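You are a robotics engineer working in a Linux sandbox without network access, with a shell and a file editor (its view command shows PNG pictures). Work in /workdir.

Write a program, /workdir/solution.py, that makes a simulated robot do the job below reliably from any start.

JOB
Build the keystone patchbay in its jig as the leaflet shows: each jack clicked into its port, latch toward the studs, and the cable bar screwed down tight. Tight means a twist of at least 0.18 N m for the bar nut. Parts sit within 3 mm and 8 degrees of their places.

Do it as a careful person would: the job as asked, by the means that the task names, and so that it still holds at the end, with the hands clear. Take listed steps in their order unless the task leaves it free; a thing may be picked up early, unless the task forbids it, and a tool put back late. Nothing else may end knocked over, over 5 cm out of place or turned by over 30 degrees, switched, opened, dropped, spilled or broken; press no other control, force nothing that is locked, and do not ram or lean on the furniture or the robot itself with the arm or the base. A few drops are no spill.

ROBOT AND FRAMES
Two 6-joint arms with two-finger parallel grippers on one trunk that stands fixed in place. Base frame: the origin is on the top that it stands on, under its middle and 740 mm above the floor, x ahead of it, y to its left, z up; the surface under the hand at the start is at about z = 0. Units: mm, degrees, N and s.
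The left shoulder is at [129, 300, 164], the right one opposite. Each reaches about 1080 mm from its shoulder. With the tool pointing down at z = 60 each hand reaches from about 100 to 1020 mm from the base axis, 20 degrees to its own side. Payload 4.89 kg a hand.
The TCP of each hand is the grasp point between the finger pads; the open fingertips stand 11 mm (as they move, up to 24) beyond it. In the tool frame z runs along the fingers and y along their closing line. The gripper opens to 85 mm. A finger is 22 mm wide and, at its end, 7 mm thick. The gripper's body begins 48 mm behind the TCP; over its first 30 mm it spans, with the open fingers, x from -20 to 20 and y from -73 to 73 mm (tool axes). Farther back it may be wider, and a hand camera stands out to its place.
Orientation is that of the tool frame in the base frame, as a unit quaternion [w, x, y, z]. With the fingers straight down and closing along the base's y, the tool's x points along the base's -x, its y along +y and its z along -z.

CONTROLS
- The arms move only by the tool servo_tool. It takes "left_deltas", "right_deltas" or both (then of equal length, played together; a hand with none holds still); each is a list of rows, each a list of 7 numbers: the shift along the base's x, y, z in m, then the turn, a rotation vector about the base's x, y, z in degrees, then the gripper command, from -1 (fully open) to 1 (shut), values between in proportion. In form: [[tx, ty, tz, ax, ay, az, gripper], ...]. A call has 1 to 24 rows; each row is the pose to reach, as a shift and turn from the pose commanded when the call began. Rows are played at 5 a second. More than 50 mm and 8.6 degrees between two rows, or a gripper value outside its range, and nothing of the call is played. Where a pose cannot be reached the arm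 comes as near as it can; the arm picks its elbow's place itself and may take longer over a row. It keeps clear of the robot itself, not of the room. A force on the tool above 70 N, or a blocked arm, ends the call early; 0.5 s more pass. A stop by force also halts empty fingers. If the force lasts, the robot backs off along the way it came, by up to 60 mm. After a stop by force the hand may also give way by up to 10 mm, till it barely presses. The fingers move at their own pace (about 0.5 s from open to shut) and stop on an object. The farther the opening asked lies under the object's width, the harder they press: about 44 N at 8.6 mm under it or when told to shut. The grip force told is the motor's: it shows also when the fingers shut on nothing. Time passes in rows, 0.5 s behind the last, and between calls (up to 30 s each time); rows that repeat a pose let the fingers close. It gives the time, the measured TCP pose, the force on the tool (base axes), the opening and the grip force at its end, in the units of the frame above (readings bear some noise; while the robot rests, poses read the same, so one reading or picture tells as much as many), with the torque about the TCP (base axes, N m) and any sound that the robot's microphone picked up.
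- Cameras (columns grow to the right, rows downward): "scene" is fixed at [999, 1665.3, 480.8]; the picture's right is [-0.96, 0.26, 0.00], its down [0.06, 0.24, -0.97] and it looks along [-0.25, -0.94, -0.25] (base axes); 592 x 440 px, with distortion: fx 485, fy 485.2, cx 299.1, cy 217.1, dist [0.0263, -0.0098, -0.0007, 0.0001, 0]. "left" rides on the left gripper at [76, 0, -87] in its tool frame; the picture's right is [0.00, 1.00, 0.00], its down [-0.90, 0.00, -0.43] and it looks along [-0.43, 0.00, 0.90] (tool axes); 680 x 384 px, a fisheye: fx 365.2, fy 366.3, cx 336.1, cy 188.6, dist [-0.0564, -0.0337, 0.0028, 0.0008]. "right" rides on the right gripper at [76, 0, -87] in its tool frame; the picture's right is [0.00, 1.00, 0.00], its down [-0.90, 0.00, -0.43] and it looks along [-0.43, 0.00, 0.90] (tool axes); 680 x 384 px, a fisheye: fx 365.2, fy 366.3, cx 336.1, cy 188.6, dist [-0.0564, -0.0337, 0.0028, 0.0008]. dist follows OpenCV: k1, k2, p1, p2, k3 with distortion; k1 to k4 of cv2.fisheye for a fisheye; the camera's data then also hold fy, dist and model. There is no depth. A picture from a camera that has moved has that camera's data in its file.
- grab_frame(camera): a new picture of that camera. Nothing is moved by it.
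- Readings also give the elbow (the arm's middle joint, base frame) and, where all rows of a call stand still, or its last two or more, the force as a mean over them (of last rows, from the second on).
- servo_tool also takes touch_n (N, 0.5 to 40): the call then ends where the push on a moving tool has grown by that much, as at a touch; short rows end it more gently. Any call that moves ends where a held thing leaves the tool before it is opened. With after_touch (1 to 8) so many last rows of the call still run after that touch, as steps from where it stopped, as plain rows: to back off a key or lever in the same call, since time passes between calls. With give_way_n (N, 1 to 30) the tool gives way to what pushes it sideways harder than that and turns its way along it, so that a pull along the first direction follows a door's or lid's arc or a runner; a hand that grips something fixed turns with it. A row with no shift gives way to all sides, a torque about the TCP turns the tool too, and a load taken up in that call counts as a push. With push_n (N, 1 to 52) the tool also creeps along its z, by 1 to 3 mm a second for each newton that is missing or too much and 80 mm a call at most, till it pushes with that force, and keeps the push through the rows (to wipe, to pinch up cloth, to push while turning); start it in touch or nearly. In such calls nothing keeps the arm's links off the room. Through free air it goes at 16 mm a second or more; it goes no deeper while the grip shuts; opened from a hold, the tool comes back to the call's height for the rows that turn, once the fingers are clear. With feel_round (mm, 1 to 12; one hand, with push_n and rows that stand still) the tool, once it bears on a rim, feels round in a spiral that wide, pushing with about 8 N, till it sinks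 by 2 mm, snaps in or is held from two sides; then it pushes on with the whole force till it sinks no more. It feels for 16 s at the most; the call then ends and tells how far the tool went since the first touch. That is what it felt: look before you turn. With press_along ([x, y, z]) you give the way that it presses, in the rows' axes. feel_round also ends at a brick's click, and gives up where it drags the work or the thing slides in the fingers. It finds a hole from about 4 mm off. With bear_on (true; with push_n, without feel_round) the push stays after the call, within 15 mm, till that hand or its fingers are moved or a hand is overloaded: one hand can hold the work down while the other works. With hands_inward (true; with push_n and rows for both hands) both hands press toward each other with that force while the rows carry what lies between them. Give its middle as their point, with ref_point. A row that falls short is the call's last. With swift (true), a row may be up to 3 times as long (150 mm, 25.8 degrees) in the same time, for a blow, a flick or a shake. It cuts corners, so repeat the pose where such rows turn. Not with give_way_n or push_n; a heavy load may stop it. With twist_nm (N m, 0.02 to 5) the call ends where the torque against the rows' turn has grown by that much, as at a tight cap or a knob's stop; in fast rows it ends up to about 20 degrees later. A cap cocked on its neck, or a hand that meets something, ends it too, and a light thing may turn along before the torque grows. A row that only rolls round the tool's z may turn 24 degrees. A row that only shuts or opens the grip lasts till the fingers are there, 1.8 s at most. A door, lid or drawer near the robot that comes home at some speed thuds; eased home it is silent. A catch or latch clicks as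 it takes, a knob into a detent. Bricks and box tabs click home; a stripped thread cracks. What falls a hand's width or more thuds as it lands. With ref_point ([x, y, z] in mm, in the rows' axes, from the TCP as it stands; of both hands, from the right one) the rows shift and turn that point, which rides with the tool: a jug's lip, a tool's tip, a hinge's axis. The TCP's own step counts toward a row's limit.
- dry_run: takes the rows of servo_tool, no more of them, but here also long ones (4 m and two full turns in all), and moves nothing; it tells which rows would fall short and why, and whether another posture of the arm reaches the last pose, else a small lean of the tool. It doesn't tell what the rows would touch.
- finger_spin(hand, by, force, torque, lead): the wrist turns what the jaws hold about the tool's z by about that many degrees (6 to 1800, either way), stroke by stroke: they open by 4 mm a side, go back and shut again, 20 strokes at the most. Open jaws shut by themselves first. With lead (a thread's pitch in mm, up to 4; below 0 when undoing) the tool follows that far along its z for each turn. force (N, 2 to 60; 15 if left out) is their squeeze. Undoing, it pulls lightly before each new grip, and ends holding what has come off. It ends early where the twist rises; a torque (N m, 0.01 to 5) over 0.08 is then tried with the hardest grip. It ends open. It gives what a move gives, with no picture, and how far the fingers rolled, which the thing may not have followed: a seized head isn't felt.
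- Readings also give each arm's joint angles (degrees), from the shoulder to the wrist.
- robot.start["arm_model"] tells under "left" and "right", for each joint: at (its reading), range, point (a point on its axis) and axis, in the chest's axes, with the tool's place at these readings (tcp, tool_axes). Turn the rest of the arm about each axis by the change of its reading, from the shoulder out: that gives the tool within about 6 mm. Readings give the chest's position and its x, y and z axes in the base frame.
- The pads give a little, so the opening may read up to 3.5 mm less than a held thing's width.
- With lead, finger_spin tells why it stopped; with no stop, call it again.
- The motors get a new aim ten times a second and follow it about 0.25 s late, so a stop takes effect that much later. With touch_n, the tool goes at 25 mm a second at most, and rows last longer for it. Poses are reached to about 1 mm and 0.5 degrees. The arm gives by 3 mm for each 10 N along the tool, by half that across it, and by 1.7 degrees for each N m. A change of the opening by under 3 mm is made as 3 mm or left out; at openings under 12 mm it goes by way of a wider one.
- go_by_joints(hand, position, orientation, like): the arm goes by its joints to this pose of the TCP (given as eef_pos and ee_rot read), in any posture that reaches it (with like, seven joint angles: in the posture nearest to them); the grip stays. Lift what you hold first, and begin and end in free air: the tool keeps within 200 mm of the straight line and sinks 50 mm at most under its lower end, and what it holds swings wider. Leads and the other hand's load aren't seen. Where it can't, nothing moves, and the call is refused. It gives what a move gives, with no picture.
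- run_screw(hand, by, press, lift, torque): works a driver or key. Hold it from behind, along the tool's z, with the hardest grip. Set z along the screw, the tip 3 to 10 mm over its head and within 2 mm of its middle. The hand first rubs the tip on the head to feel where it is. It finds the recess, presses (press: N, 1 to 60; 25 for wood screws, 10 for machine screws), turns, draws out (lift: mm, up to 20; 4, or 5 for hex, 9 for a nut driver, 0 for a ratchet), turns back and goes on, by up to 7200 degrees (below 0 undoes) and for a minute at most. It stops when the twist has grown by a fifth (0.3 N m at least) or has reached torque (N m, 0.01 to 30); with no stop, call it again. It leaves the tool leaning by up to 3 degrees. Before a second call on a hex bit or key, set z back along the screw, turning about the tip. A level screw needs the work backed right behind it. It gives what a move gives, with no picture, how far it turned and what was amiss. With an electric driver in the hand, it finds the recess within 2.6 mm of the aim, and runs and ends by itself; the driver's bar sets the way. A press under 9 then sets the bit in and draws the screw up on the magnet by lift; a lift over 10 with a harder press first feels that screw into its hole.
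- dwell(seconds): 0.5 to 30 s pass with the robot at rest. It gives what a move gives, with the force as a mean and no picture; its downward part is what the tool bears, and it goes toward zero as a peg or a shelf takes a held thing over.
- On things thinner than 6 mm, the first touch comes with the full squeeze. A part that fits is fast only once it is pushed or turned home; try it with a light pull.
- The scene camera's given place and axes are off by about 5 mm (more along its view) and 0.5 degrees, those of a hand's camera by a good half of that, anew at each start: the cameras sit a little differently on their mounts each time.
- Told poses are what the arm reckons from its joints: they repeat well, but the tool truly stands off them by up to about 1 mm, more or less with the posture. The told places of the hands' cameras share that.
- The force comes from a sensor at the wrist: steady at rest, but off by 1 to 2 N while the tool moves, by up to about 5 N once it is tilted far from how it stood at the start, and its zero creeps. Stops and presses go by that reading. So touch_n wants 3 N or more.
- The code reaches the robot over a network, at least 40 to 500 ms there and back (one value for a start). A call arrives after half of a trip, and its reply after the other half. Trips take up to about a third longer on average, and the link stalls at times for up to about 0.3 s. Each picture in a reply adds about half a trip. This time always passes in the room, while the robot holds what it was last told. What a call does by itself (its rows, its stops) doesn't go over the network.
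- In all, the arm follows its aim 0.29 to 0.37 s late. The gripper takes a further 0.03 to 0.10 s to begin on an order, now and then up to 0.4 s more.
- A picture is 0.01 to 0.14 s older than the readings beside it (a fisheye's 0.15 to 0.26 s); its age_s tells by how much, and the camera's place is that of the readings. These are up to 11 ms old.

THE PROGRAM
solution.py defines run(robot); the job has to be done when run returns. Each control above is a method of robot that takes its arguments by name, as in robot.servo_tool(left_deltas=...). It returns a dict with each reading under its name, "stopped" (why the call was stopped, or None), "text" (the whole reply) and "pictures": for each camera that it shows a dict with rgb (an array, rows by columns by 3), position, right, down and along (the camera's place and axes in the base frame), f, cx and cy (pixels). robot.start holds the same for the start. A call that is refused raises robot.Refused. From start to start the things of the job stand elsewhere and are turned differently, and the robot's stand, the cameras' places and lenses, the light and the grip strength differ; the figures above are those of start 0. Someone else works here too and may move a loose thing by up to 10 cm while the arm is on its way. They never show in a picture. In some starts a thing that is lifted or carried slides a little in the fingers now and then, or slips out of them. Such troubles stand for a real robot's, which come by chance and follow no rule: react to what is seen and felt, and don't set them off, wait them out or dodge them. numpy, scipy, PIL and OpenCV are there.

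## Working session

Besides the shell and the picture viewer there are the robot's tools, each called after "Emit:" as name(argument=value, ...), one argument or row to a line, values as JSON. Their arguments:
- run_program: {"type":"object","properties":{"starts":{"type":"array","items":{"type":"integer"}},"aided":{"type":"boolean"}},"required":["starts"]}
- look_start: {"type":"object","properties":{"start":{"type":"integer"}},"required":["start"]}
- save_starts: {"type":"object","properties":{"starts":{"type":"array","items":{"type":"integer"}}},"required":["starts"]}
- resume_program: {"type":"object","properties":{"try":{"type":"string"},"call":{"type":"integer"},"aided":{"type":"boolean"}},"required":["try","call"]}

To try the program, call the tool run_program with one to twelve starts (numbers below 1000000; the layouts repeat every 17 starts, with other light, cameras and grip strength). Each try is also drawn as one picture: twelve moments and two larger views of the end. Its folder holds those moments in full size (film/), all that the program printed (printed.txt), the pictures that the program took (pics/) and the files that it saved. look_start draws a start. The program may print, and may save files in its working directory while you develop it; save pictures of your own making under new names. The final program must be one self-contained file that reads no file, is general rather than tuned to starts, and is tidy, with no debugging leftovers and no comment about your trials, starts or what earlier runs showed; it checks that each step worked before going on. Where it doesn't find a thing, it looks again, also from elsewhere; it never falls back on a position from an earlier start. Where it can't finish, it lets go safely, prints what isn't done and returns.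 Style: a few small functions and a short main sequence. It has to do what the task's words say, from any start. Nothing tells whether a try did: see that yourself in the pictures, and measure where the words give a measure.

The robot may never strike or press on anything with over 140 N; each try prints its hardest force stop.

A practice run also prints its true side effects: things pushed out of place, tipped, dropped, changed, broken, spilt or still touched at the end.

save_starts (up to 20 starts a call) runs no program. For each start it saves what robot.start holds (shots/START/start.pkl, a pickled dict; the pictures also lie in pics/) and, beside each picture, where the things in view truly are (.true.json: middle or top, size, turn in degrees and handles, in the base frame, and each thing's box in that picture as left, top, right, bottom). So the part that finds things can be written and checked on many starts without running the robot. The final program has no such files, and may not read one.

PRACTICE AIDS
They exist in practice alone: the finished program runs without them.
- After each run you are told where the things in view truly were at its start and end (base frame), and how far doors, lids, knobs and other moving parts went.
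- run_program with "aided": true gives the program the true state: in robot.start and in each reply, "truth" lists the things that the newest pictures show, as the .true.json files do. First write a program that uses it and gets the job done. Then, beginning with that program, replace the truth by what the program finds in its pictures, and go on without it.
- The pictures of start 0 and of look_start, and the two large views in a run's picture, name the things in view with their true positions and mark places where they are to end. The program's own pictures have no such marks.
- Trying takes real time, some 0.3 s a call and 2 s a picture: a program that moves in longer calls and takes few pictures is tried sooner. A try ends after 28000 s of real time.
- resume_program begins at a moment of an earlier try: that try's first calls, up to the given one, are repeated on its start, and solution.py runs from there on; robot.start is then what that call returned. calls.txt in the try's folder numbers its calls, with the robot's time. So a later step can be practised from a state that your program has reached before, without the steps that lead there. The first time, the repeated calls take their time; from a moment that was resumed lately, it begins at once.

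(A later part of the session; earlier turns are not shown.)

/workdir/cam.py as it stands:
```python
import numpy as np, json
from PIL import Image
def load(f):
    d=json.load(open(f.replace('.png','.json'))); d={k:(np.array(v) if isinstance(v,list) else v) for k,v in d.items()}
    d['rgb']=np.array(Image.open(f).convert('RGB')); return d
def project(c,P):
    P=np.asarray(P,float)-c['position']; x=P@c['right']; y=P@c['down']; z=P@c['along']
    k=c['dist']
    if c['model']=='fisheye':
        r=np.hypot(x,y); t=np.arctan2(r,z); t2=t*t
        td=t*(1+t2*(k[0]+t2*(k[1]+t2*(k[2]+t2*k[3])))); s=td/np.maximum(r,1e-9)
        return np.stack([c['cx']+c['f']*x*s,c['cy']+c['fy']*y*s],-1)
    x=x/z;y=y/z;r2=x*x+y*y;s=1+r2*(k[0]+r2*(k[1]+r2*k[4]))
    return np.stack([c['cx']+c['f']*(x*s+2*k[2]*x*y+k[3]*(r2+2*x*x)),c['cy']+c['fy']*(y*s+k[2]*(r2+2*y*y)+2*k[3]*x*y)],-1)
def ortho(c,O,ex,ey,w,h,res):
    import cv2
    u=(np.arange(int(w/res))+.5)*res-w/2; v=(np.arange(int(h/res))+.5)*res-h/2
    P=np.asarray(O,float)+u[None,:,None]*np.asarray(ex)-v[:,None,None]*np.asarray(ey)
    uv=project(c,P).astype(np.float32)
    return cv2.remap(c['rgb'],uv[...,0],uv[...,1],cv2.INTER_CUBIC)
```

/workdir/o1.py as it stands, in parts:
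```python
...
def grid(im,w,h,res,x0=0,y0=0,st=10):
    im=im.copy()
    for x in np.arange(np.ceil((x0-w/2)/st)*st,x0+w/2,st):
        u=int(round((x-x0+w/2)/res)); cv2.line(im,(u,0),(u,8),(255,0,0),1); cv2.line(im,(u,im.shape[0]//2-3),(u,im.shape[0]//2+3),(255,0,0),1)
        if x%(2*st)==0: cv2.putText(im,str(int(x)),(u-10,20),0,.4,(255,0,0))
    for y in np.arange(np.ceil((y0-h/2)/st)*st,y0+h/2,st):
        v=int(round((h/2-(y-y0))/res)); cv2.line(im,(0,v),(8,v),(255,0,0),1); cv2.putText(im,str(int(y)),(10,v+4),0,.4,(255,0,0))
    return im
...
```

```bash
cd /workdir; cat > fit0.py <<'E'
import numpy as np, cv2, pickle
from scipy.spatial.transform import Rotation as Rot
from scipy.optimize import least_squares
from cam import *
np.set_printoptions(suppress=True,precision=2,linewidth=200)
def rect(hx,y0,y1,z0,z1=None):
    z1=z0 if z1 is None else z1
    return np.array([[-hx,y0,z0],[hx,y0,z0],[hx,y1,z1],[-hx,y1,z1]],float)
D0=dict(nx=7.3,ny=8.1,nz=9,ch=1.3,cz=1.8,by=9.4,by1=9.4,bz=26,cx=7.5,cy=8,cy1=8,lx=4.5,l0=11,l1=13,lz0=10,lz1=25,tz=27.3,ty=15.3,lt=1.8,sx=5.8,sy0=-4,sy1=4,top=31.3,bx=8.5)
def jack(d):
    g=type('o',(),d)
    return [(rect(g.nx-g.ch,-g.ny+g.ch,g.ny-g.ch,0),rect(g.nx,-g.ny,g.ny,g.cz)),
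      (rect(g.nx,-g.ny,g.ny,g.cz),rect(g.nx,-g.ny,g.ny,g.nz)),
      (rect(g.bx,-g.by,g.by1,g.nz),rect(g.bx,-g.by,g.by1,g.bz)),
      (rect(g.cx,-g.cy,g.cy1,g.bz),rect(g.cx,-g.cy,g.cy1,g.top)),
      (rect(g.lx,g.l0-g.lt,g.l0,g.lz0),rect(g.lx,g.l1-g.lt,g.l1,g.lz1)),
      (rect(g.lx,g.l1-g.lt,g.ty,g.lz1),rect(g.lx,g.l1-g.lt,g.ty,g.tz)),
      (rect(g.sx,g.sy0,g.sy1,-.05),rect(g.sx,g.sy0,g.sy1,0.1))]
def build(parts,counts=None):
    P=[];T=[];N=[];planes=[];cs=[]
    for a,b in parts:
        n=len(a); c=(a.mean(0)+b.mean(0))/2
        faces=[[a[i],a[(i+1)%n],b[i]] for i in range(n)]+[a[:3],b[:3]]
        pl=[]
        for f in faces:
            m=np.cross(f[1]-f[0],f[2]-f[0]); m/=np.linalg.norm(m); m*=np.sign(m@(f[0]-c)); pl.append([*m,-m@f[0]])
        pl=np.array(pl); planes.append(pl)
        for i in range(n):
            for p,q,f,h in ((a[i],a[(i+1)%n],i,n),(b[i],b[(i+1)%n],i,n+1),(a[i],b[i],i,(i-1)%n)):
                L=np.linalg.norm(q-p); k=int(round(L/1.5)) if counts is None else counts[len(cs)]; cs.append(k)
                for s in (np.arange(k)+.5)/max(k,1): P.append(p+(q-p)*s); T.append((q-p)/L); N.append([pl[f,:3],pl[h,:3]])
    return np.array(P),np.array(T),np.array(N),planes,cs
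def visible(M,eye):
    P,T,N,planes,_=M; v=eye-P; v/=np.linalg.norm(v,axis=1)[:,None]
    f=np.einsum('nkj,nj->nk',N,v); ok=f.max(1)>0.05
    for pl in planes:
        d=(P+v*.15)@pl[:,:3].T+pl[:,3]+.03; s=v@pl[:,:3].T; t=-d/np.where(abs(s)<1e-9,1e-9,s)
        ok&=~(np.where(s<0,t,0).max(1).clip(0)<np.where(s>=0,t,1e9).min(1))
    return ok,f.min(1)<0.0
def corrected(c,e):
    c=dict(c); R=np.array([c['right'],c['down'],c['along']]).T
    c['position']=c['position']+R@e[:3]; R=R@Rot.from_rotvec(e[3:],degrees=True).as_matrix()
    c['right'],c['down'],c['along']=R.T; return c
def search(c,P,T,r):
    uv=project(c,P); t=project(c,P+T*.1)-uv; t/=np.linalg.norm(t,axis=1)[:,None]; n=t[:,::-1]*[1,-1]
    s=np.arange(-r-.5,r+.6,.25); g=0
    for o in (-1.5,0,1.5):
        q=(uv[:,None]+s[None,:,None]*n[:,None]+o*t[:,None]).astype(np.float32)
        g=g+cv2.remap(c['f32'],q[...,0],q[...,1],cv2.INTER_CUBIC)/3
    g=np.linalg.norm(g[:,4:]-g[:,:-4],axis=2); s=s[2:-2]
    k=(g*np.exp(-.5*(s/r)**2)).argmax(1); i=np.arange(len(P))
    k=np.clip(k,1,len(s)-2)
    for _ in range(3): k=np.clip(k+np.where(g[i,k+1]>g[i,k],1,np.where(g[i,k-1]>g[i,k],-1,0)),1,len(s)-2)
    good=(k>1)&(k<len(s)-2)
    return uv+s[k,None]*n,n,g[i,k]*good
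if __name__=='__main__':
    V=[pickle.load(open(f'runs/003_start0/v{i:02d}.pkl','rb'))['pictures']['left'] for i in range(24)]
    for c in V: c['f32']=cv2.GaussianBlur(c['rgb'].astype(np.float32),(0,0),.5)
    keys=[k for k in D0 if k not in ('bx',)]
    def pose(x,ch):
        a=np.radians(x[2]); z=np.array([np.cos(a),np.sin(a),0]); X=np.array([0,0,ch*1.]); R=np.array([X,np.cross(z,X),z]).T
        return R,np.array([x[0],x[1],16.5])-R@[0,3,16]
    def unpack(x): return x[:6],[pose(x[6:9],CH[0]),pose(x[9:12],CH[1])],dict(D0,**dict(zip(keys,x[12:])))
    CH=(1,1)
    x=np.array([0,-2.5,0,0,0,0,372,555,-34,583,533,80]+[D0[k] for k in keys],float)
    best=[]
    counts=build(jack(D0))[4]
    # coarse yaw
    for j in (0,1):
        sc=[]
        for ch in (1,-1):
          for a in range(0,360,6):
            R,t=pose([x[6+3*j],x[7+3*j],a],ch); M=build(jack(D0),counts) if not sc else M; tot=0
            for c in V[12*j:12*j+12:2]:
                c=corrected(c,x[:6]); ok,sil=visible(M,R.T@(c['position']-t)); ok&=sil
                tot+=search(c,M[0][ok]@R.T+t,M[1][ok]@R.T,4)[2].mean()
            sc.append((tot,ch,a))
        print(sorted(sc)[-4:]); best.append(max(sc)); x[8+3*j]=best[-1][2]
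    CH=(best[0][1],best[1][1]); x0=x.copy()
    off=np.zeros((24,2))
    for it,r in enumerate([8,6,5,4,3,2.5,2,2,1.5,1.5,1.5]):
        e,poses,d=unpack(x); M=build(jack(d),counts); obs=[]
        for i,c in enumerate(V):
            R,t=poses[i//12]; c=corrected(c,e); c['cx']+=off[i,0]; c['cy']+=off[i,1]; ok,sil=visible(M,R.T@(c['position']-t))
            if it<3: ok&=sil
            q,n,g=search(c,M[0][ok]@R.T+t,M[1][ok]@R.T,r); obs.append((ok,q,n,np.clip((g-3)/15,0,1)))
        def res(x,ret=False):
            e,poses,d=unpack(x); P=build(jack(d),counts)[0]; out=[]
            for i,(c,(ok,q,n,w)) in enumerate(zip(V,obs)):
                R,t=poses[i//12]; rr=((project(corrected(c,e),P[ok]@R.T+t)-q)*n).sum(1)*w
                A=n*w[:,None]; o=-np.linalg.solve(A.T@A+np.eye(2)*(10 if it>3 else 1e6),A.T@rr)
                if ret: off[i]=o
                out+= [rr+A@o,o*3]
            return np.concatenate(out+[(x[12:]-x0[12:])*(100 if it<4 else 1.),x[3:6]*3])
        s=least_squares(res,x,loss='soft_l1',f_scale=.5,max_nfev=6); x=s.x; res(x,True); print(it,s.cost,x[:12])
    e,poses,d=unpack(x); print({k:round(float(v),2) for k,v in d.items()}); print(off.T); pickle.dump((e,poses,d),open('fit0.pkl','wb'))
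    W=Image.new('RGB',(6*320,4*320)); M=build(jack(d),counts)
    for i,c in enumerate(V):
        R,t=poses[i//12]; c=corrected(c,e); ok,sil=visible(M,R.T@(c['position']-t)); uv=project(c,M[0][ok]@R.T+t)+off[i]; m=uv.mean(0).round()-80
        im=cv2.warpAffine(c['rgb'],np.array([[2,0,-2*m[0]],[0,2,-2*m[1]]]),(320,320),flags=cv2.INTER_CUBIC)
        for p in (uv-m)*2: im[int(round(p[1])),int(round(p[0]))]=(0,255,0)
        W.paste(Image.fromarray(im),((i%6)*320,(i//6)*320))
    W.save('v/a.png')
E
time python3 fit0.py
```

```text
[(np.float32(67.938194), 1, 156), (np.float32(68.659134), -1, 324), (np.float32(69.455765), -1, 246), (np.float32(69.87612), -1, 252)]
[(np.float32(67.59876), -1, 192), (np.float32(68.36199), 1, 12), (np.float32(70.01611), -1, 354), (np.float32(70.93429), 1, 18)]
0 3037.074319291489 [ -0.35  -1.35  -1.97   0.17   0.18  -0.15 372.39 555.25 251.97 582.9  533.34  17.6 ]
1 2001.01897565193 [  0.19   1.16  -2.72   0.99   0.04  -0.46 372.57 555.43 252.18 582.74 533.46  17.62]
2 1437.6342342835371 [  0.61   2.89  -2.9    1.53  -0.05  -0.81 372.58 555.54 252.21 582.57 533.55  17.78]
3 1283.894816877355 [  0.79   3.69  -2.63   1.75  -0.06  -1.91 372.6  555.55 253.42 582.49 533.44  18.1 ]
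4 632.9503351394678 [  2.99   3.11  -2.9    1.44  -0.95  -0.98 372.74 555.35 252.43 582.38 533.46  16.09]
5 476.7183973748594 [  2.67   2.77  -3.07   1.25  -0.83  -1.12 372.75 555.21 252.49 582.44 533.43  16.03]
6 322.1990620476912 [  2.44   3.36  -2.53   1.46  -0.75  -1.12 372.76 555.07 252.46 582.55 533.41  15.81]
7 308.31658656590344 [  2.55   3.2   -2.81   1.38  -0.79  -0.92 372.77 555.01 252.13 582.54 533.44  15.5 ]
8 160.4398404419649 [  2.67   3.63  -2.03   1.55  -0.85  -0.73 372.75 554.82 251.82 582.7  533.46  15.24]
9 150.93769982835892 [  2.35   3.62  -1.96   1.53  -0.73  -0.63 372.74 554.76 251.81 582.74 533.45  15.17]
10 150.85495571523757 [  2.14   3.5   -2.23   1.47  -0.65  -0.59 372.75 554.75 251.85 582.75 533.41  15.21]
{'nx': 7.53, 'ny': 9.24, 'nz': 8.46, 'ch': 1.69, 'cz': 1.48, 'by': 9.73, 'by1': 9.89, 'bz': 25.64, 'cx': 8.08, 'cy': 7.84, 'cy1': 7.78, 'lx': 4.51, 'l0': 11.25, 'l1': 12.57, 'lz0': 10.48, 'lz1': 25.07, 'tz': 26.19, 'ty': 15.14, 'lt': 1.47, 'sx': 5.83, 'sy0': -4.04, 'sy1': 4.17, 'top': 30.24, 'bx': 8.5}
[[-0.2  -0.44  0.09  0.16  0.18 -0.32 -0.59  0.05  0.05  0.04  0.01 -1.15  0.13  0.58  0.4   0.28 -0.12 -0.57  0.01 -0.11  0.36 -0.03 -0.19  0.55]
 [ 0.02 -0.33  0.07 -0.05  0.1   0.13 -0.48  0.2   0.23 -0.22  0.1   0.11 -0.3   0.11  0.13 -0.39  0.09 -0.08 -0.01 -0.53  0.1  -0.12  0.19  0.31]]
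real	0m25.576s
user	0m28.250s
sys	0m0.610s
```

View /workdir/v/a.png

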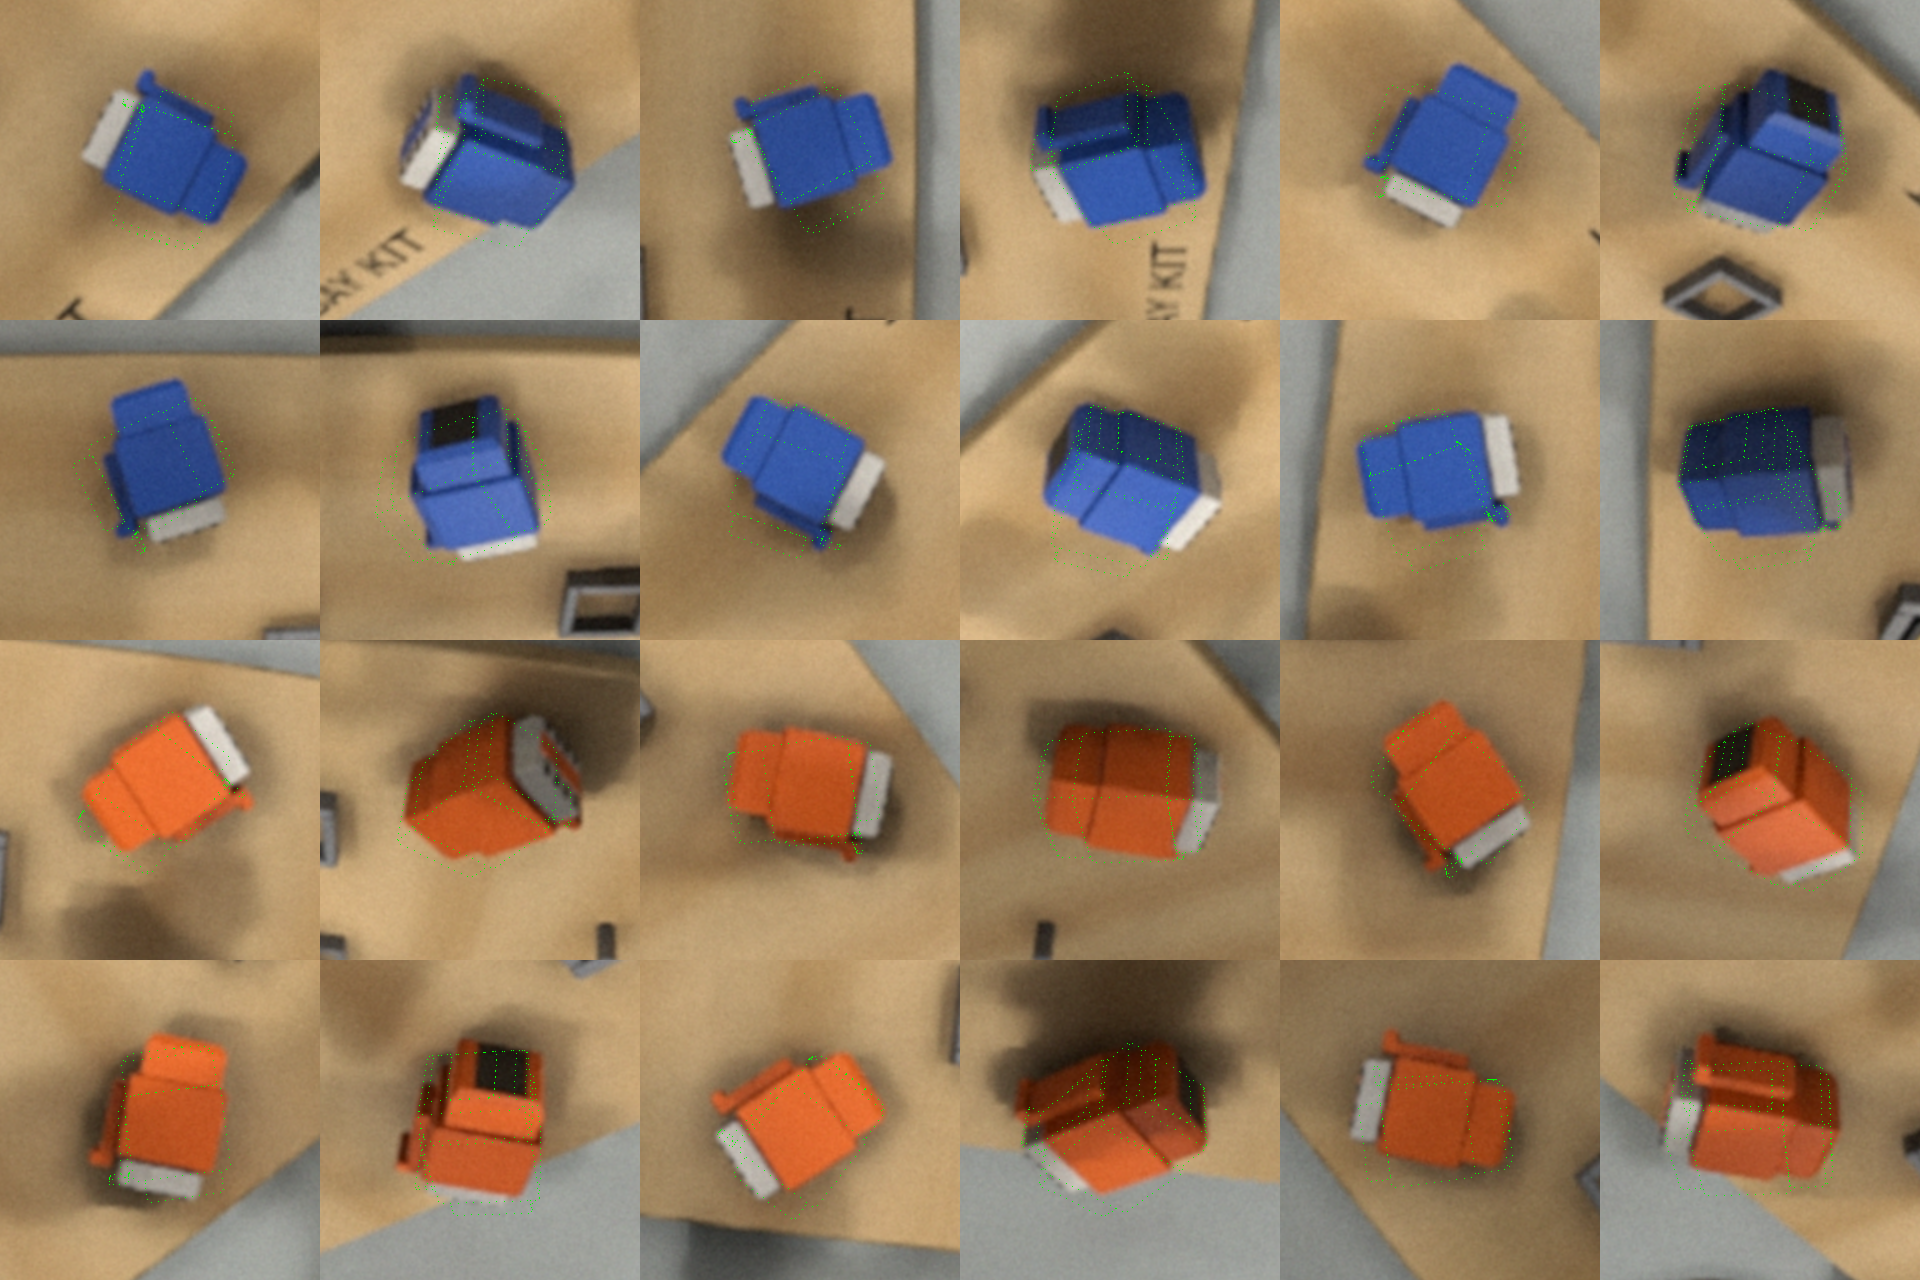

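```bash
cd /workdir; python3 - <<'E'
s=open('fit0.py').read()
s=s.replace("for ch in (1,-1):","for ch in (1,):").replace("for a in range(0,360,6):","for a in [(-32,),(-9,)][j]:")
s=s.replace("[8,6,5,4,3,2.5,2,2,1.5,1.5,1.5]","[8,8,6,5,4,3,2.5,2,2,1.5,1.5,1.5,1.5]").replace("x=np.array([0,-2.5,0,","x=np.array([0,2,0,")
open('fit0.py','w').write(s)
E
python3 fit0.py | tail -6
```

```text
10 350.6481798624976 [ -0.75   2.56 -12.39   0.03   0.13   0.05 370.7  554.85 -27.66 581.   532.06  -4.55]
11 340.40950626649874 [ -0.79   2.47 -11.95   0.01   0.15   0.04 370.72 554.83 -27.68 581.06 532.07  -4.61]
12 333.9425576492145 [ -0.75   2.43 -11.8   -0.01   0.13   0.07 370.72 554.84 -27.77 581.05 532.08  -4.65]
{'nx': 6.41, 'ny': 7.36, 'nz': 10.18, 'ch': 0.11, 'cz': 0.03, 'by': 10.48, 'by1': 10.32, 'bz': 28.02, 'cx': 6.86, 'cy': 8.63, 'cy1': 8.7, 'lx': 4.25, 'l0': 13.71, 'l1': 13.98, 'lz0': 11.53, 'lz1': 28.13, 'tz': 30.51, 'ty': 15.78, 'lt': 3.18, 'sx': 6.28, 'sy0': -4.8, 'sy1': 4.81, 'top': 33.56, 'bx': 8.5}
[[-0.36 -0.16 -0.3   0.13  0.21  0.12 -0.6  -0.15 -0.57 -0.07  0.4  -0.04 -0.26  1.3   0.24  0.19  0.31 -0.42  0.01  0.32  0.11 -0.26 -0.19  0.27]
 [-0.15  0.39  0.22  0.01  0.59  0.07 -0.52  0.57 -0.29  0.33  0.14  0.67 -0.47  0.69 -0.35  0.17 -0.76  0.17 -0.24 -0.17 -0.61 -0.47 -0.6   0.36]]
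```

View /workdir/v/a.png

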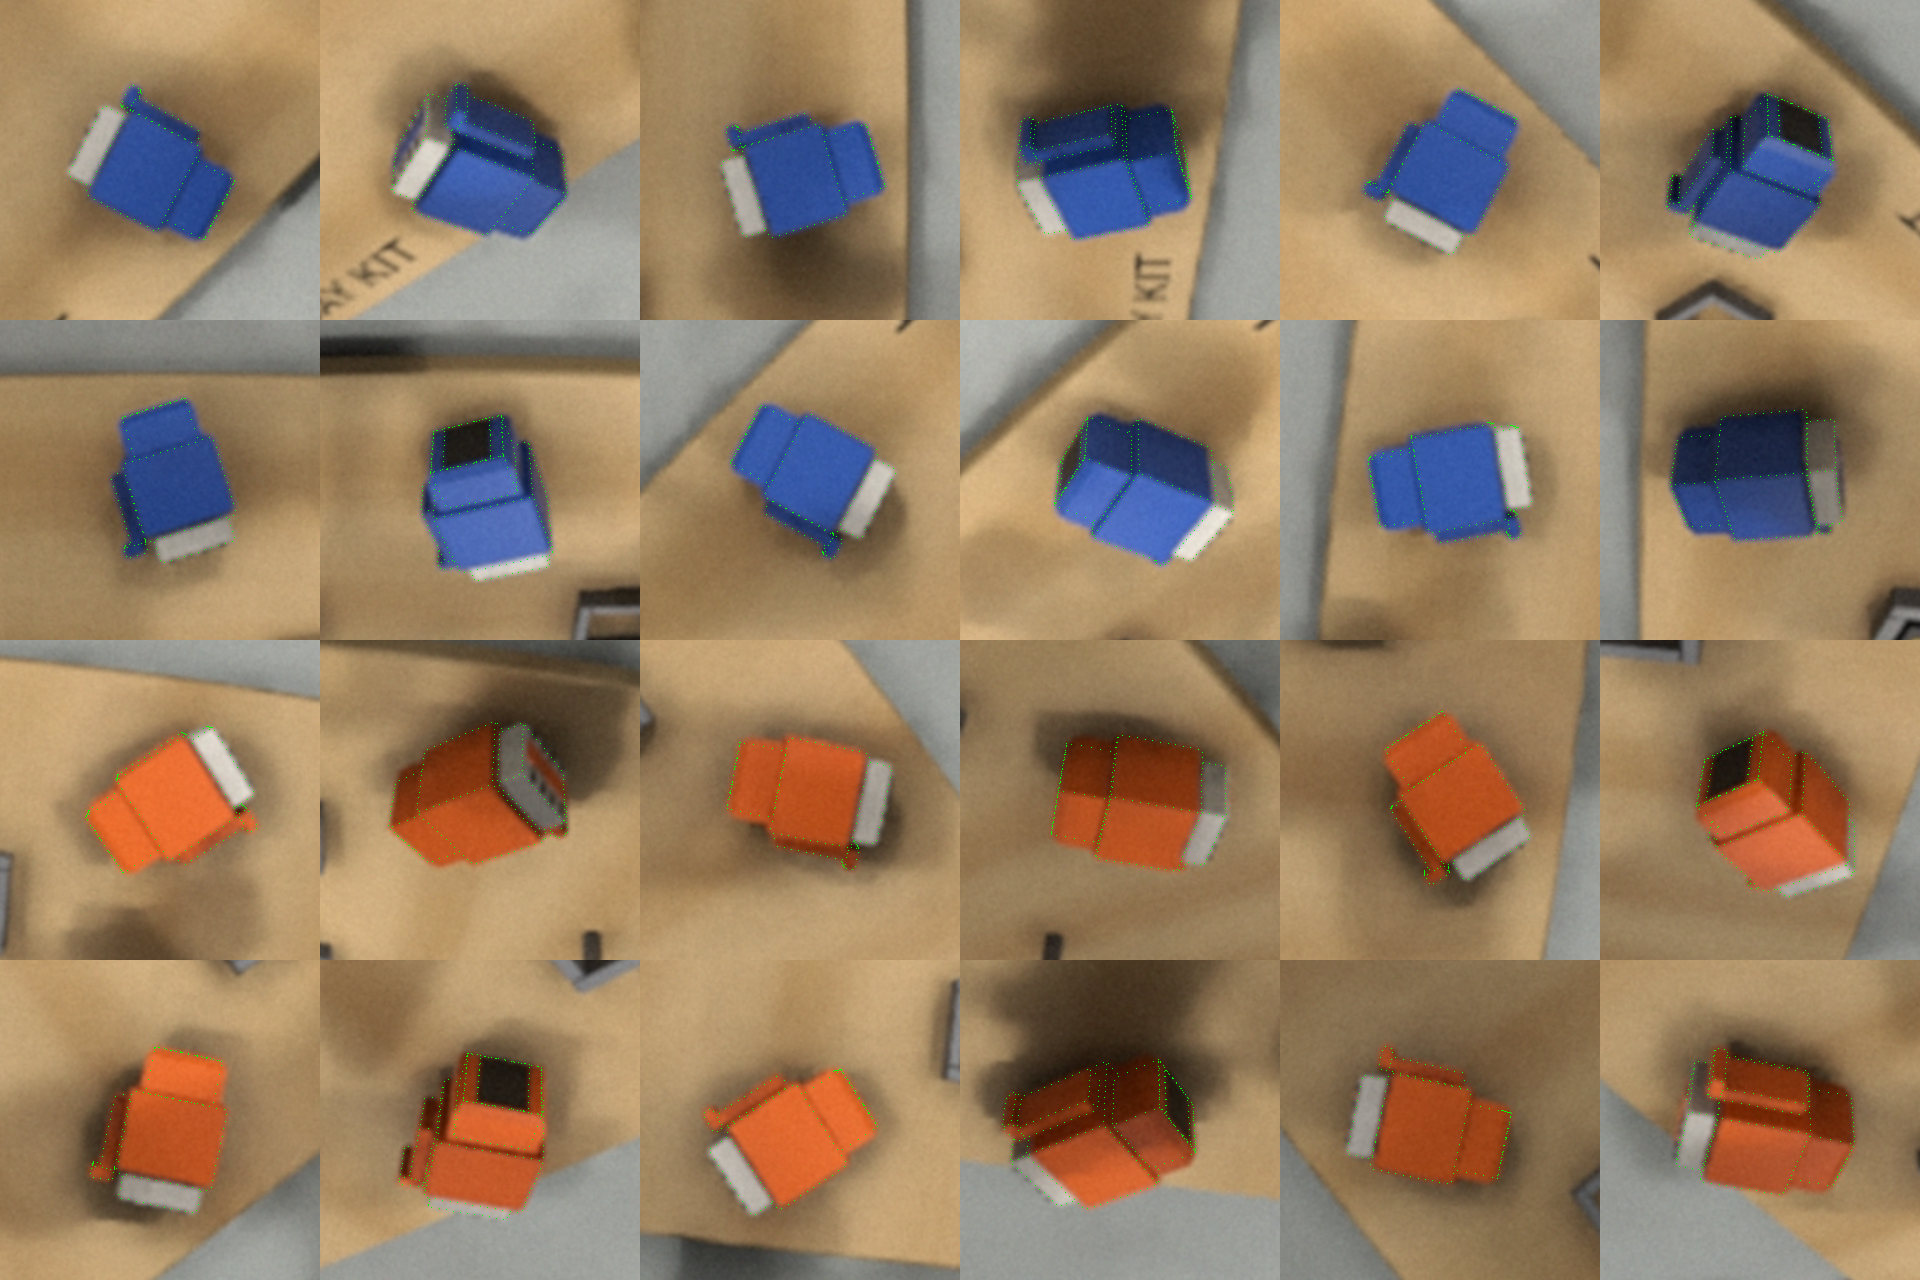

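```bash
mkdir -p /workdir/src; cd /workdir; cat > src/a_geometry.py <<'E'
import cv2
import numpy as np
from scipy import ndimage
from scipy.spatial.transform import Rotation

X, Y, Z = np.eye(3)


# ---------------------------------------------------------------- frames

def unit(v):
    return v / np.linalg.norm(v, axis=-1, keepdims=True)


def frame(axes=np.eye(3), origin=(0, 0, 0)):
    pose = np.eye(4)
    pose[:3, :3], pose[:3, 3] = axes, origin
    return pose


def shift(x=0.0, y=0.0, z=0.0):
    return frame(origin=(x, y, z))


def turn(axis, degrees=1.0):
    return frame(cv2.Rodrigues(np.radians(np.asarray(axis, float) * degrees))[0])


def inverse(pose):
    return frame(pose[:3, :3].T, -pose[:3, :3].T @ pose[:3, 3])


def carry(pose, points):
    return np.asarray(points) @ pose[:3, :3].T + pose[:3, 3]


def nudged(pose, step):
    """The pose after a shift (mm) and a turn about its own origin (degrees), both in base axes."""
    return frame(turn(step[3:])[:3, :3] @ pose[:3, :3], pose[:3, 3] + step[:3])


def step_between(start, goal):
    spin = Rotation.from_matrix(goal[:3, :3] @ start[:3, :3].T).as_rotvec(degrees=True)
    return np.r_[goal[:3, 3] - start[:3, 3], spin]


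def apart(a, b):
    """Distance (mm) and angle (degrees) between two poses."""
    step = step_between(a, b)
    return np.linalg.norm(step[:3]), np.linalg.norm(step[3:])


def heading(v):
    return np.degrees(np.arctan2(v[1], v[0]))


# ---------------------------------------------------------------- shapes

BODY, CAP, DARK, OTHER = range(4)


class Piece:
    """A convex solid between two polygons."""

    def __init__(self, bottom, top, paint=OTHER):
        self.corners, self.paint = np.vstack([bottom, top]), paint
        self.middle = self.corners.mean(0)
        self.radius = np.linalg.norm(self.corners - self.middle, axis=1).max()
        normals = np.vstack([np.cross(np.roll(bottom, -1, 0) - bottom, top - bottom),
                             [np.cross(ring[1] - ring[0], ring[2] - ring[0]) for ring in (bottom, top)]])
        anchors = np.vstack([bottom, bottom[0], top[0]])
        self.normals = unit(normals * np.sign((normals * (anchors - self.middle)).sum(1))[:, None])
        self.offsets = (self.normals * anchors).sum(1)


def oblong(x0, x1, y0, y1, z):
    return np.array([[x0, y0, z], [x1, y0, z], [x1, y1, z], [x0, y1, z]], float)


def box(x0, x1, y0, y1, z0, z1, paint=OTHER):
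    return Piece(oblong(x0, x1, y0, y1, z0), oblong(x0, x1, y0, y1, z1), paint)


def drum(radius, z0, z1, paint=OTHER, x=0.0, y=0.0, sides=12):
    angles = np.arange(sides) * 2 * np.pi / sides
    reach = radius * 2 / (1 + np.cos(np.pi / sides))
    ring = np.c_[x + reach * np.cos(angles), y + reach * np.sin(angles), np.zeros(sides)]
    return Piece(ring + z0 * Z, ring + z1 * Z, paint)
E
cat > src/c_vision.py <<'E'


# ---------------------------------------------------------------- pictures

class Shot:
    """One picture of a hand camera, with the true camera pose as far as it is known."""

    def __init__(self, picture, arm):
        self.lens, self.arm, self.gap = picture, arm, arm.gap
        self.rgb = picture["rgb"].astype(np.float32)
        axes = np.array([picture["right"], picture["down"], picture["along"]], float).T
        self.told = frame(Rotation.from_matrix(axes).as_matrix(), picture["position"])
        self.tool = self.told @ inverse(CAMERA_MOUNT)

    @property
    def pose(self):
        return self.told @ self.arm.mount_error

    def project(self, points):
        x, y, z = np.moveaxis(carry(inverse(self.pose), points), -1, 0)
        radius = np.maximum(np.hypot(x, y), 1e-9)
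        angle = np.minimum(np.arctan2(radius, z), 1.15)
        bent = angle * np.polyval([*self.lens["dist"][::-1], 1], angle ** 2) / radius
        return np.stack([self.lens["cx"] + self.lens["f"] * x * bent,
                         self.lens["cy"] + self.lens["fy"] * y * bent], -1).astype(np.float32)

    def sample(self, points, blur=0.0):
        """The colours at a grid of points, and which of them lie in the picture."""
        pixels = self.project(points)
        size = np.array(self.rgb.shape[1::-1])
        inside = ((pixels > 1) & (pixels < size - 2)).all(-1)
        inside &= np.linalg.norm(pixels - size / 2, axis=-1) < 0.48 * size[0]
        rgb = cv2.GaussianBlur(self.rgb, (0, 0), blur) if blur > 0.3 else self.rgb
        return cv2.remap(rgb, pixels, None, cv2.INTER_LINEAR, borderMode=cv2.BORDER_REPLICATE), inside


def cast(eye, rays, shape, pose):
    """Depth, face number and paint of what each ray hits first on a shape."""
    start, ways = carry(inverse(pose), eye), (pose[:3, :3].T @ rays.T).astype(np.float32)
    depth = np.full(len(rays), np.inf, np.float32)
    face, paint = np.zeros(len(rays), int), np.full(len(rays), OTHER)
    for number, piece in enumerate(shape):
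        toward = (piece.middle - start).astype(np.float32)
        least = np.sqrt(toward @ toward - piece.radius ** 2) if toward @ toward > piece.radius ** 2 else -np.inf
        near = np.flatnonzero(toward @ ways > least)
        room = (piece.offsets - piece.normals @ start).astype(np.float32)
        if not len(near) or room.min() >= 0:
            continue
        rate = (piece.normals / (room[:, None] + 1e-9)).astype(np.float32) @ ways[:, near]
        front = np.flatnonzero(room < 0)
        enter = rate[front].min(0)
        hit = (enter > np.maximum(rate[room >= 0].max(0), 1e-9)) & (enter * depth[near] > 1)
        near = near[hit]
        depth[near], paint[near] = 1 / enter[hit], piece.paint
        face[near] = 32 * number + front[rate[front][:, hit].argmin(0)]
    return depth, face, paint


class Patch:
    """A window of a shot, redrawn as a pinhole picture about a point, to compare shapes with."""

    def __init__(self, shot, centre, size, scale, scene=(), right=None):
        self.eye, self.scale = shot.pose[:3, 3], scale
        along = unit(centre - self.eye)
        down = unit(np.cross(along, shot.pose[:3, 0] if right is None else right))
        self.axes = np.array([np.cross(down, along), down, along]).T
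        self.range = np.linalg.norm(centre - self.eye)
        self.focal = scale * self.range
        width, height = (int(side * scale) for side in size)
        self.size = height, width
        rows, columns = np.mgrid[:height, :width]
        self.grid = np.stack([columns - (width - 1) / 2, rows - (height - 1) / 2, 0 * rows + self.focal], -1)
        zoom = self.focal / shot.lens["f"]
        self.rgb, self.inside = shot.sample(self.eye + self.grid @ self.axes.T, 0.6 / zoom)
        self.blur = np.hypot(LENS_BLUR * zoom, 0.7)
        dither = np.stack([(columns * 0.755 + rows * 0.57) % 1, (columns * 0.57 + rows * 0.755 + 0.5) % 1,
                           0 * rows + 0.5], -1) - 0.5
        self.rays = unit((self.grid + dither).reshape(-1, 3) @ self.axes.T)
        self.depth, self.face = np.full(len(self.rays), 1e4, np.float32), np.zeros(len(self.rays), int)
        for number, (shape, pose) in enumerate([(finger_shape(shot.gap), shot.tool), *scene]):
            depth, face, _ = cast(self.eye, self.rays, shape, pose)
            nearer = depth < self.depth
            self.depth[nearer], self.face[nearer] = depth[nearer], face[nearer] + 4096 * (number + 1)

    def draw(self, shape, pose):
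        """Depth (infinite off the shape), face number and paint per pixel, with the scene around it."""
        depth, face, paint = cast(self.eye, self.rays, shape, pose)
        seen = depth < self.depth + 3
        maps = np.where(seen, depth, np.inf), np.where(seen, face + 1, self.face), np.where(seen, paint, OTHER)
        return [m.reshape(self.size) for m in maps]

    def shade(self, face):
        """The picture that fits best if the colour varies smoothly within each face."""
        _, face = np.unique(face, return_inverse=True)
        face, cell = face.reshape(self.size), max(2.5 * self.scale, 3)
        rows, columns = np.mgrid[:self.size[0], :self.size[1]] / cell + 1
        high, wide = int(rows.max()) + 3, int(columns.max()) + 3
        slot = ((face * high + (rows + 0.5).astype(int)) * wide + (columns + 0.5).astype(int)).ravel()
        rim = cv2.morphologyEx(face.astype(np.float32), cv2.MORPH_GRADIENT, np.ones((3, 3))) > 0
        weight = (np.exp(-5 * cv2.GaussianBlur(rim.astype(np.float32), (0, 0), self.blur)) * self.inside).ravel()

        def gather(values):
            sums = np.bincount(slot, weight * values, (face.max() + 1) * high * wide).reshape(-1, high, wide)
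            return ndimage.gaussian_filter(sums, (0, 1.2, 1.2), mode="constant", truncate=3)

        total, fitted = gather(1.0) + 1e-6, np.zeros_like(self.rgb)
        lookup = np.stack([columns, rows + face * high], -1).astype(np.float32)
        for _ in range(2):
            rest = (self.rgb - fitted).reshape(-1, 3)
            atlas = np.stack([gather(channel) / total for channel in rest.T], -1).reshape(-1, wide, 3)
            sharp = cv2.remap(atlas.astype(np.float32), lookup, None, cv2.INTER_LINEAR)
            fitted += cv2.GaussianBlur(sharp, (0, 0), self.blur)
        return fitted

    def compare(self, shape, pose):
        """Misfit of the shape at this pose, with its normal equations for a small step of the pose."""
        depth, face, _ = self.draw(shape, pose)
        fitted = self.shade(face)
        error = self.rgb - fitted
        squared = (error ** 2).sum(-1) / MISFIT_SCALE ** 2
        misfit = np.log1p(squared)[self.inside].sum() / self.scale ** 2
        reach = 2 * int(2 * self.blur) + 1
        depth = cv2.erode(np.minimum(depth, 1e4), np.ones((reach, reach)))
        used = (depth < np.minimum(self.depth.reshape(self.size) + 8, 1e4)) & self.inside
        local = unit(self.grid[used]) * depth[used, None]
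        d_row, d_column = (g[used] * self.focal / local[:, 2:] for g in np.gradient(fitted, axis=(0, 1)))
        d_along = -(d_column * local[:, :1] + d_row * local[:, 1:2]) / local[:, 2:]
        by_shift = -np.stack([d_column, d_row, d_along], -1) @ self.axes.T
        lever = local @ self.axes.T + self.eye - pose[:3, 3]
        slope = np.concatenate([by_shift, np.radians(np.cross(lever[:, None], by_shift))], -1).reshape(-1, 6)
        weighted = slope.T * np.repeat(1 / (1 + squared[used] / 4), 3) / (MISFIT_SCALE * self.scale) ** 2
        return misfit, weighted @ slope, weighted @ error[used].ravel()
E
cat > src/b_models.py <<'E'


CAMERA_MOUNT = frame([[0, -0.9028, -0.4300], [1, 0, 0], [0, -0.4300, 0.9028]], (76.3, 0, -86.9))
LENS_BLUR = 1.2
MISFIT_SCALE = 14.0


def fingertip(gap):
    return 24.2 - 57 * (1 - np.sqrt(1 - (gap / 114 - 0.096) ** 2))


def finger_shape(gap):
    tip, half = fingertip(gap), gap / 2
    return [box(-11, 11, y0, y0 + 7, tip - 38, tip) for y0 in (half, -half - 7)]
E
cat > dev.py <<'E'
import glob, pickle, json, time
exec(''.join(open(f).read() for f in sorted(glob.glob('/workdir/src/*.py'))))
from PIL import Image
import cam
np.set_printoptions(suppress=True,precision=2,linewidth=200)
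class FakeArm:
    def __init__(s): s.gap=85.; s.mount_error=np.eye(4)
def tile(ims,cols,out,zoom=1):
    ims=[cv2.resize(np.clip(m,0,255).astype(np.uint8),None,fx=zoom,fy=zoom,interpolation=cv2.INTER_CUBIC) if zoom!=1 else np.clip(m,0,255).astype(np.uint8) for m in ims]
    h=max(m.shape[0] for m in ims); w=max(m.shape[1] for m in ims)
    W=np.zeros((h*((len(ims)+cols-1)//cols),w*cols,3),np.uint8)
    for i,m in enumerate(ims): W[(i//cols)*h:(i//cols)*h+m.shape[0],(i%cols)*w:(i%cols)*w+m.shape[1]]=m if m.ndim==3 else m[...,None]
    Image.fromarray(W).save(out)
E
cat > t_cal.py <<'E'
from dev import *
A=FakeArm()
shots=[Shot(cam.load(f'runs/002_start0/pics/{n}_left.png'),A) for n in ('034','037','041','044','048')]+[Shot(pickle.load(open(f'runs/003_start0/v{i}.pkl','rb'))['pictures']['left'],A) for i in (24,29)]
D=dict(hx=127,hy=27,pw=7.7,p0=-13.6,p1=3.6,lx0=-122,lx1=-104,ly0=-23.5,ly1=-11.5,jz=15,ji=.3,jo=5.3,jx=109,jy=14,sy=14,sr=2.5,top=16)
def panel(d):
    g=type('o',(),d); ports=-84+24*np.arange(8); t=g.top
    xs=np.r_[-g.hx,np.c_[ports-g.pw,ports+g.pw].ravel(),g.hx]
    s=[box(-g.hx,g.hx,-g.hy,g.p0,8,t),box(-g.hx,g.hx,g.p1,g.hy,8,t)]+[box(a,b,g.p0,g.p1,8,t) for a,b in xs.reshape(-1,2)]
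    s+=[box(g.lx0,g.lx1,g.ly0,g.ly1,t-1,t+.2)]+[drum(g.sr,t,62,x=x,y=g.sy,sides=6) for x in (-108,108)]
    for sx in (-1,1):
        for sy in (-1,1):
            for a,b,c,e in ((g.jx,g.hx+g.ji,g.hy+g.ji,g.hy+g.jo),(g.hx+g.ji,g.hx+g.jo,g.jy,g.hy+g.jo)):
                s.append(box(*sorted([sx*a,sx*b]),*sorted([sy*c,sy*e]),8,g.jz))
    return s
P=shift(298.2,376.2,0)@turn(Z,-135)
A.mount_error=shift(-.7,2.4,0)
def patches(scale):
    out=[]
    for s in shots:
        for x in (-95,0,95):
            p=Patch(s,carry(P,[x,0,16]),(95,90),scale,[([box(-300,300,-100,200,0,8)],P)],P[:3,0])
            if p.inside.mean()>.4 and p.range<330: out.append((s,p))
    return out
def adj(s):
    R=s.pose[:3,:3]; lever=P[:3,3]-s.pose[:3,3]
    J=np.zeros((6,12)); J[:,:6]=np.eye(6); J[:3,6:9]=-R; J[3:,9:]=-R; J[:3,9:]=np.radians(np.cross(lever,R.T)).T
    return J
keys=[k for k in D if k not in ('hx',)]
for it in range(12):
    t0=time.time(); ps=patches(1 if it<3 else 2); S=panel(D); H=np.zeros((12,12)); g=np.zeros(12); tot=0
    for s,p in ps:
        m,h,b=p.compare(S,P); J=adj(s); H+=J.T@h@J; g+=J.T@b; tot+=m
    e=step_between(np.eye(4),A.mount_error)
    pr=np.r_[0,0,1e6,1e7,1e7,0,[.1]*3,[30]*3]
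    d=np.linalg.solve(H+np.diag(pr),g-pr*np.r_[np.zeros(6),e]); P=nudged(P,d[:6]); A.mount_error=A.mount_error@nudged(np.eye(4),d[6:])
    print(it,len(ps),round(tot),P[:3,3],heading(P[:3,0]),step_between(np.eye(4),A.mount_error),round(time.time()-t0,1))
    if it in (5,7,9):
        ps=patches(2)
        def res(d): 
            S=panel(d); return np.concatenate([((p.rgb-p.shade(p.draw(S,P)[1]))*p.inside[...,None]).ravel() for s,p in ps[::2]])
        r=res(D); w=1/(1+(r/20)**2); J=np.array([(res(dict(D,**{k:D[k]+.3}))-res(dict(D,**{k:D[k]-.3})))/.6 for k in keys if k!='top'])
        d=-np.linalg.solve((J*w)@J.T+1e3*np.eye(len(J)),(J*w)@r)
        for k,v in zip(keys,d): D[k]=round(float(D[k]+1.3*v),2)
        print(D)
ps=patches(2); S=panel(D)
tile([m for s,p in ps for m in (p.rgb,128+2*(p.rgb-p.shade(p.draw(S,P)[1])))],10,'v/a.png')
E
time python3 t_cal.py
```

```text
0 12 37900 [298.11 376.35   0.  ] -135.03185173610993 [-0.97  1.88  0.18 -0.14  0.15 -0.03] 0.2
1 12 34689 [298.08 376.43   0.  ] -135.04469611022355 [-0.99  1.57  0.3  -0.22  0.23 -0.06] 0.2
2 12 33116 [298.08 376.46   0.  ] -135.04813698197813 [-0.86  1.39  0.35 -0.27  0.25 -0.08] 0.2
3 12 26988 [298.05 376.46   0.  ] -135.04257974308783 [-0.64  1.24  0.3  -0.32  0.22 -0.1 ] 0.5
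4 12 26691 [298.04 376.46   0.  ] -135.03703461801038 [-0.47  1.14  0.27 -0.34  0.2  -0.11] 0.5
5 12 26582 [298.03 376.46   0.  ] -135.0334067691301 [-0.36  1.07  0.25 -0.36  0.19 -0.12] 0.4
{'hx': 127, 'hy': 27.22, 'pw': 7.67, 'p0': -13.11, 'p1': 3.62, 'lx0': -121.12, 'lx1': -103.16, 'ly0': -24.33, 'ly1': -11.65, 'jz': 14.64, 'ji': 1.28, 'jo': 5.56, 'jx': 109.35, 'jy': 14.03, 'sy': 14.28, 'sr': 2.57, 'top': 16}
6 12 24508 [297.91 376.46   0.  ] -135.06117366250157 [-0.29  1.02  0.18 -0.37  0.16 -0.13] 0.4
7 12 24386 [297.83 376.45   0.  ] -135.07576940102877 [-0.28  0.98  0.15 -0.37  0.15 -0.13] 0.6
{'hx': 127, 'hy': 27.33, 'pw': 7.68, 'p0': -12.94, 'p1': 3.68, 'lx0': -121.16, 'lx1': -102.34, 'ly0': -24.36, 'ly1': -11.63, 'jz': 13.93, 'ji': 0.69, 'jo': 6.05, 'jx': 109.99, 'jy': 13.94, 'sy': 14.34, 'sr': 2.61, 'top': 16}
8 12 24016 [297.64 376.43   0.  ] -135.09089354219978 [-0.5   0.85  0.06 -0.38  0.17 -0.14] 0.4
9 12 23776 [297.52 376.42   0.  ] -135.09850434472028 [-0.64  0.77  0.02 -0.39  0.17 -0.14] 0.4
{'hx': 127, 'hy': 27.4, 'pw': 7.69, 'p0': -12.85, 'p1': 3.76, 'lx0': -121.1, 'lx1': -102.34, 'ly0': -24.33, 'ly1': -11.6, 'jz': 13.91, 'ji': 0.86, 'jo': 6.35, 'jx': 109.74, 'jy': 13.82, 'sy': 14.41, 'sr': 2.61, 'top': 16}
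10 12 23776 [297.39 376.38   0.01] -135.1026791338335 [-0.72  0.7  -0.03 -0.39  0.17 -0.15] 0.4
11 12 23648 [297.31 376.36   0.01] -135.10544802589385 [-0.77  0.67 -0.04 -0.4   0.16 -0.15] 0.4
real	0m13.257s
user	0m22.539s
sys	0m0.545s
```

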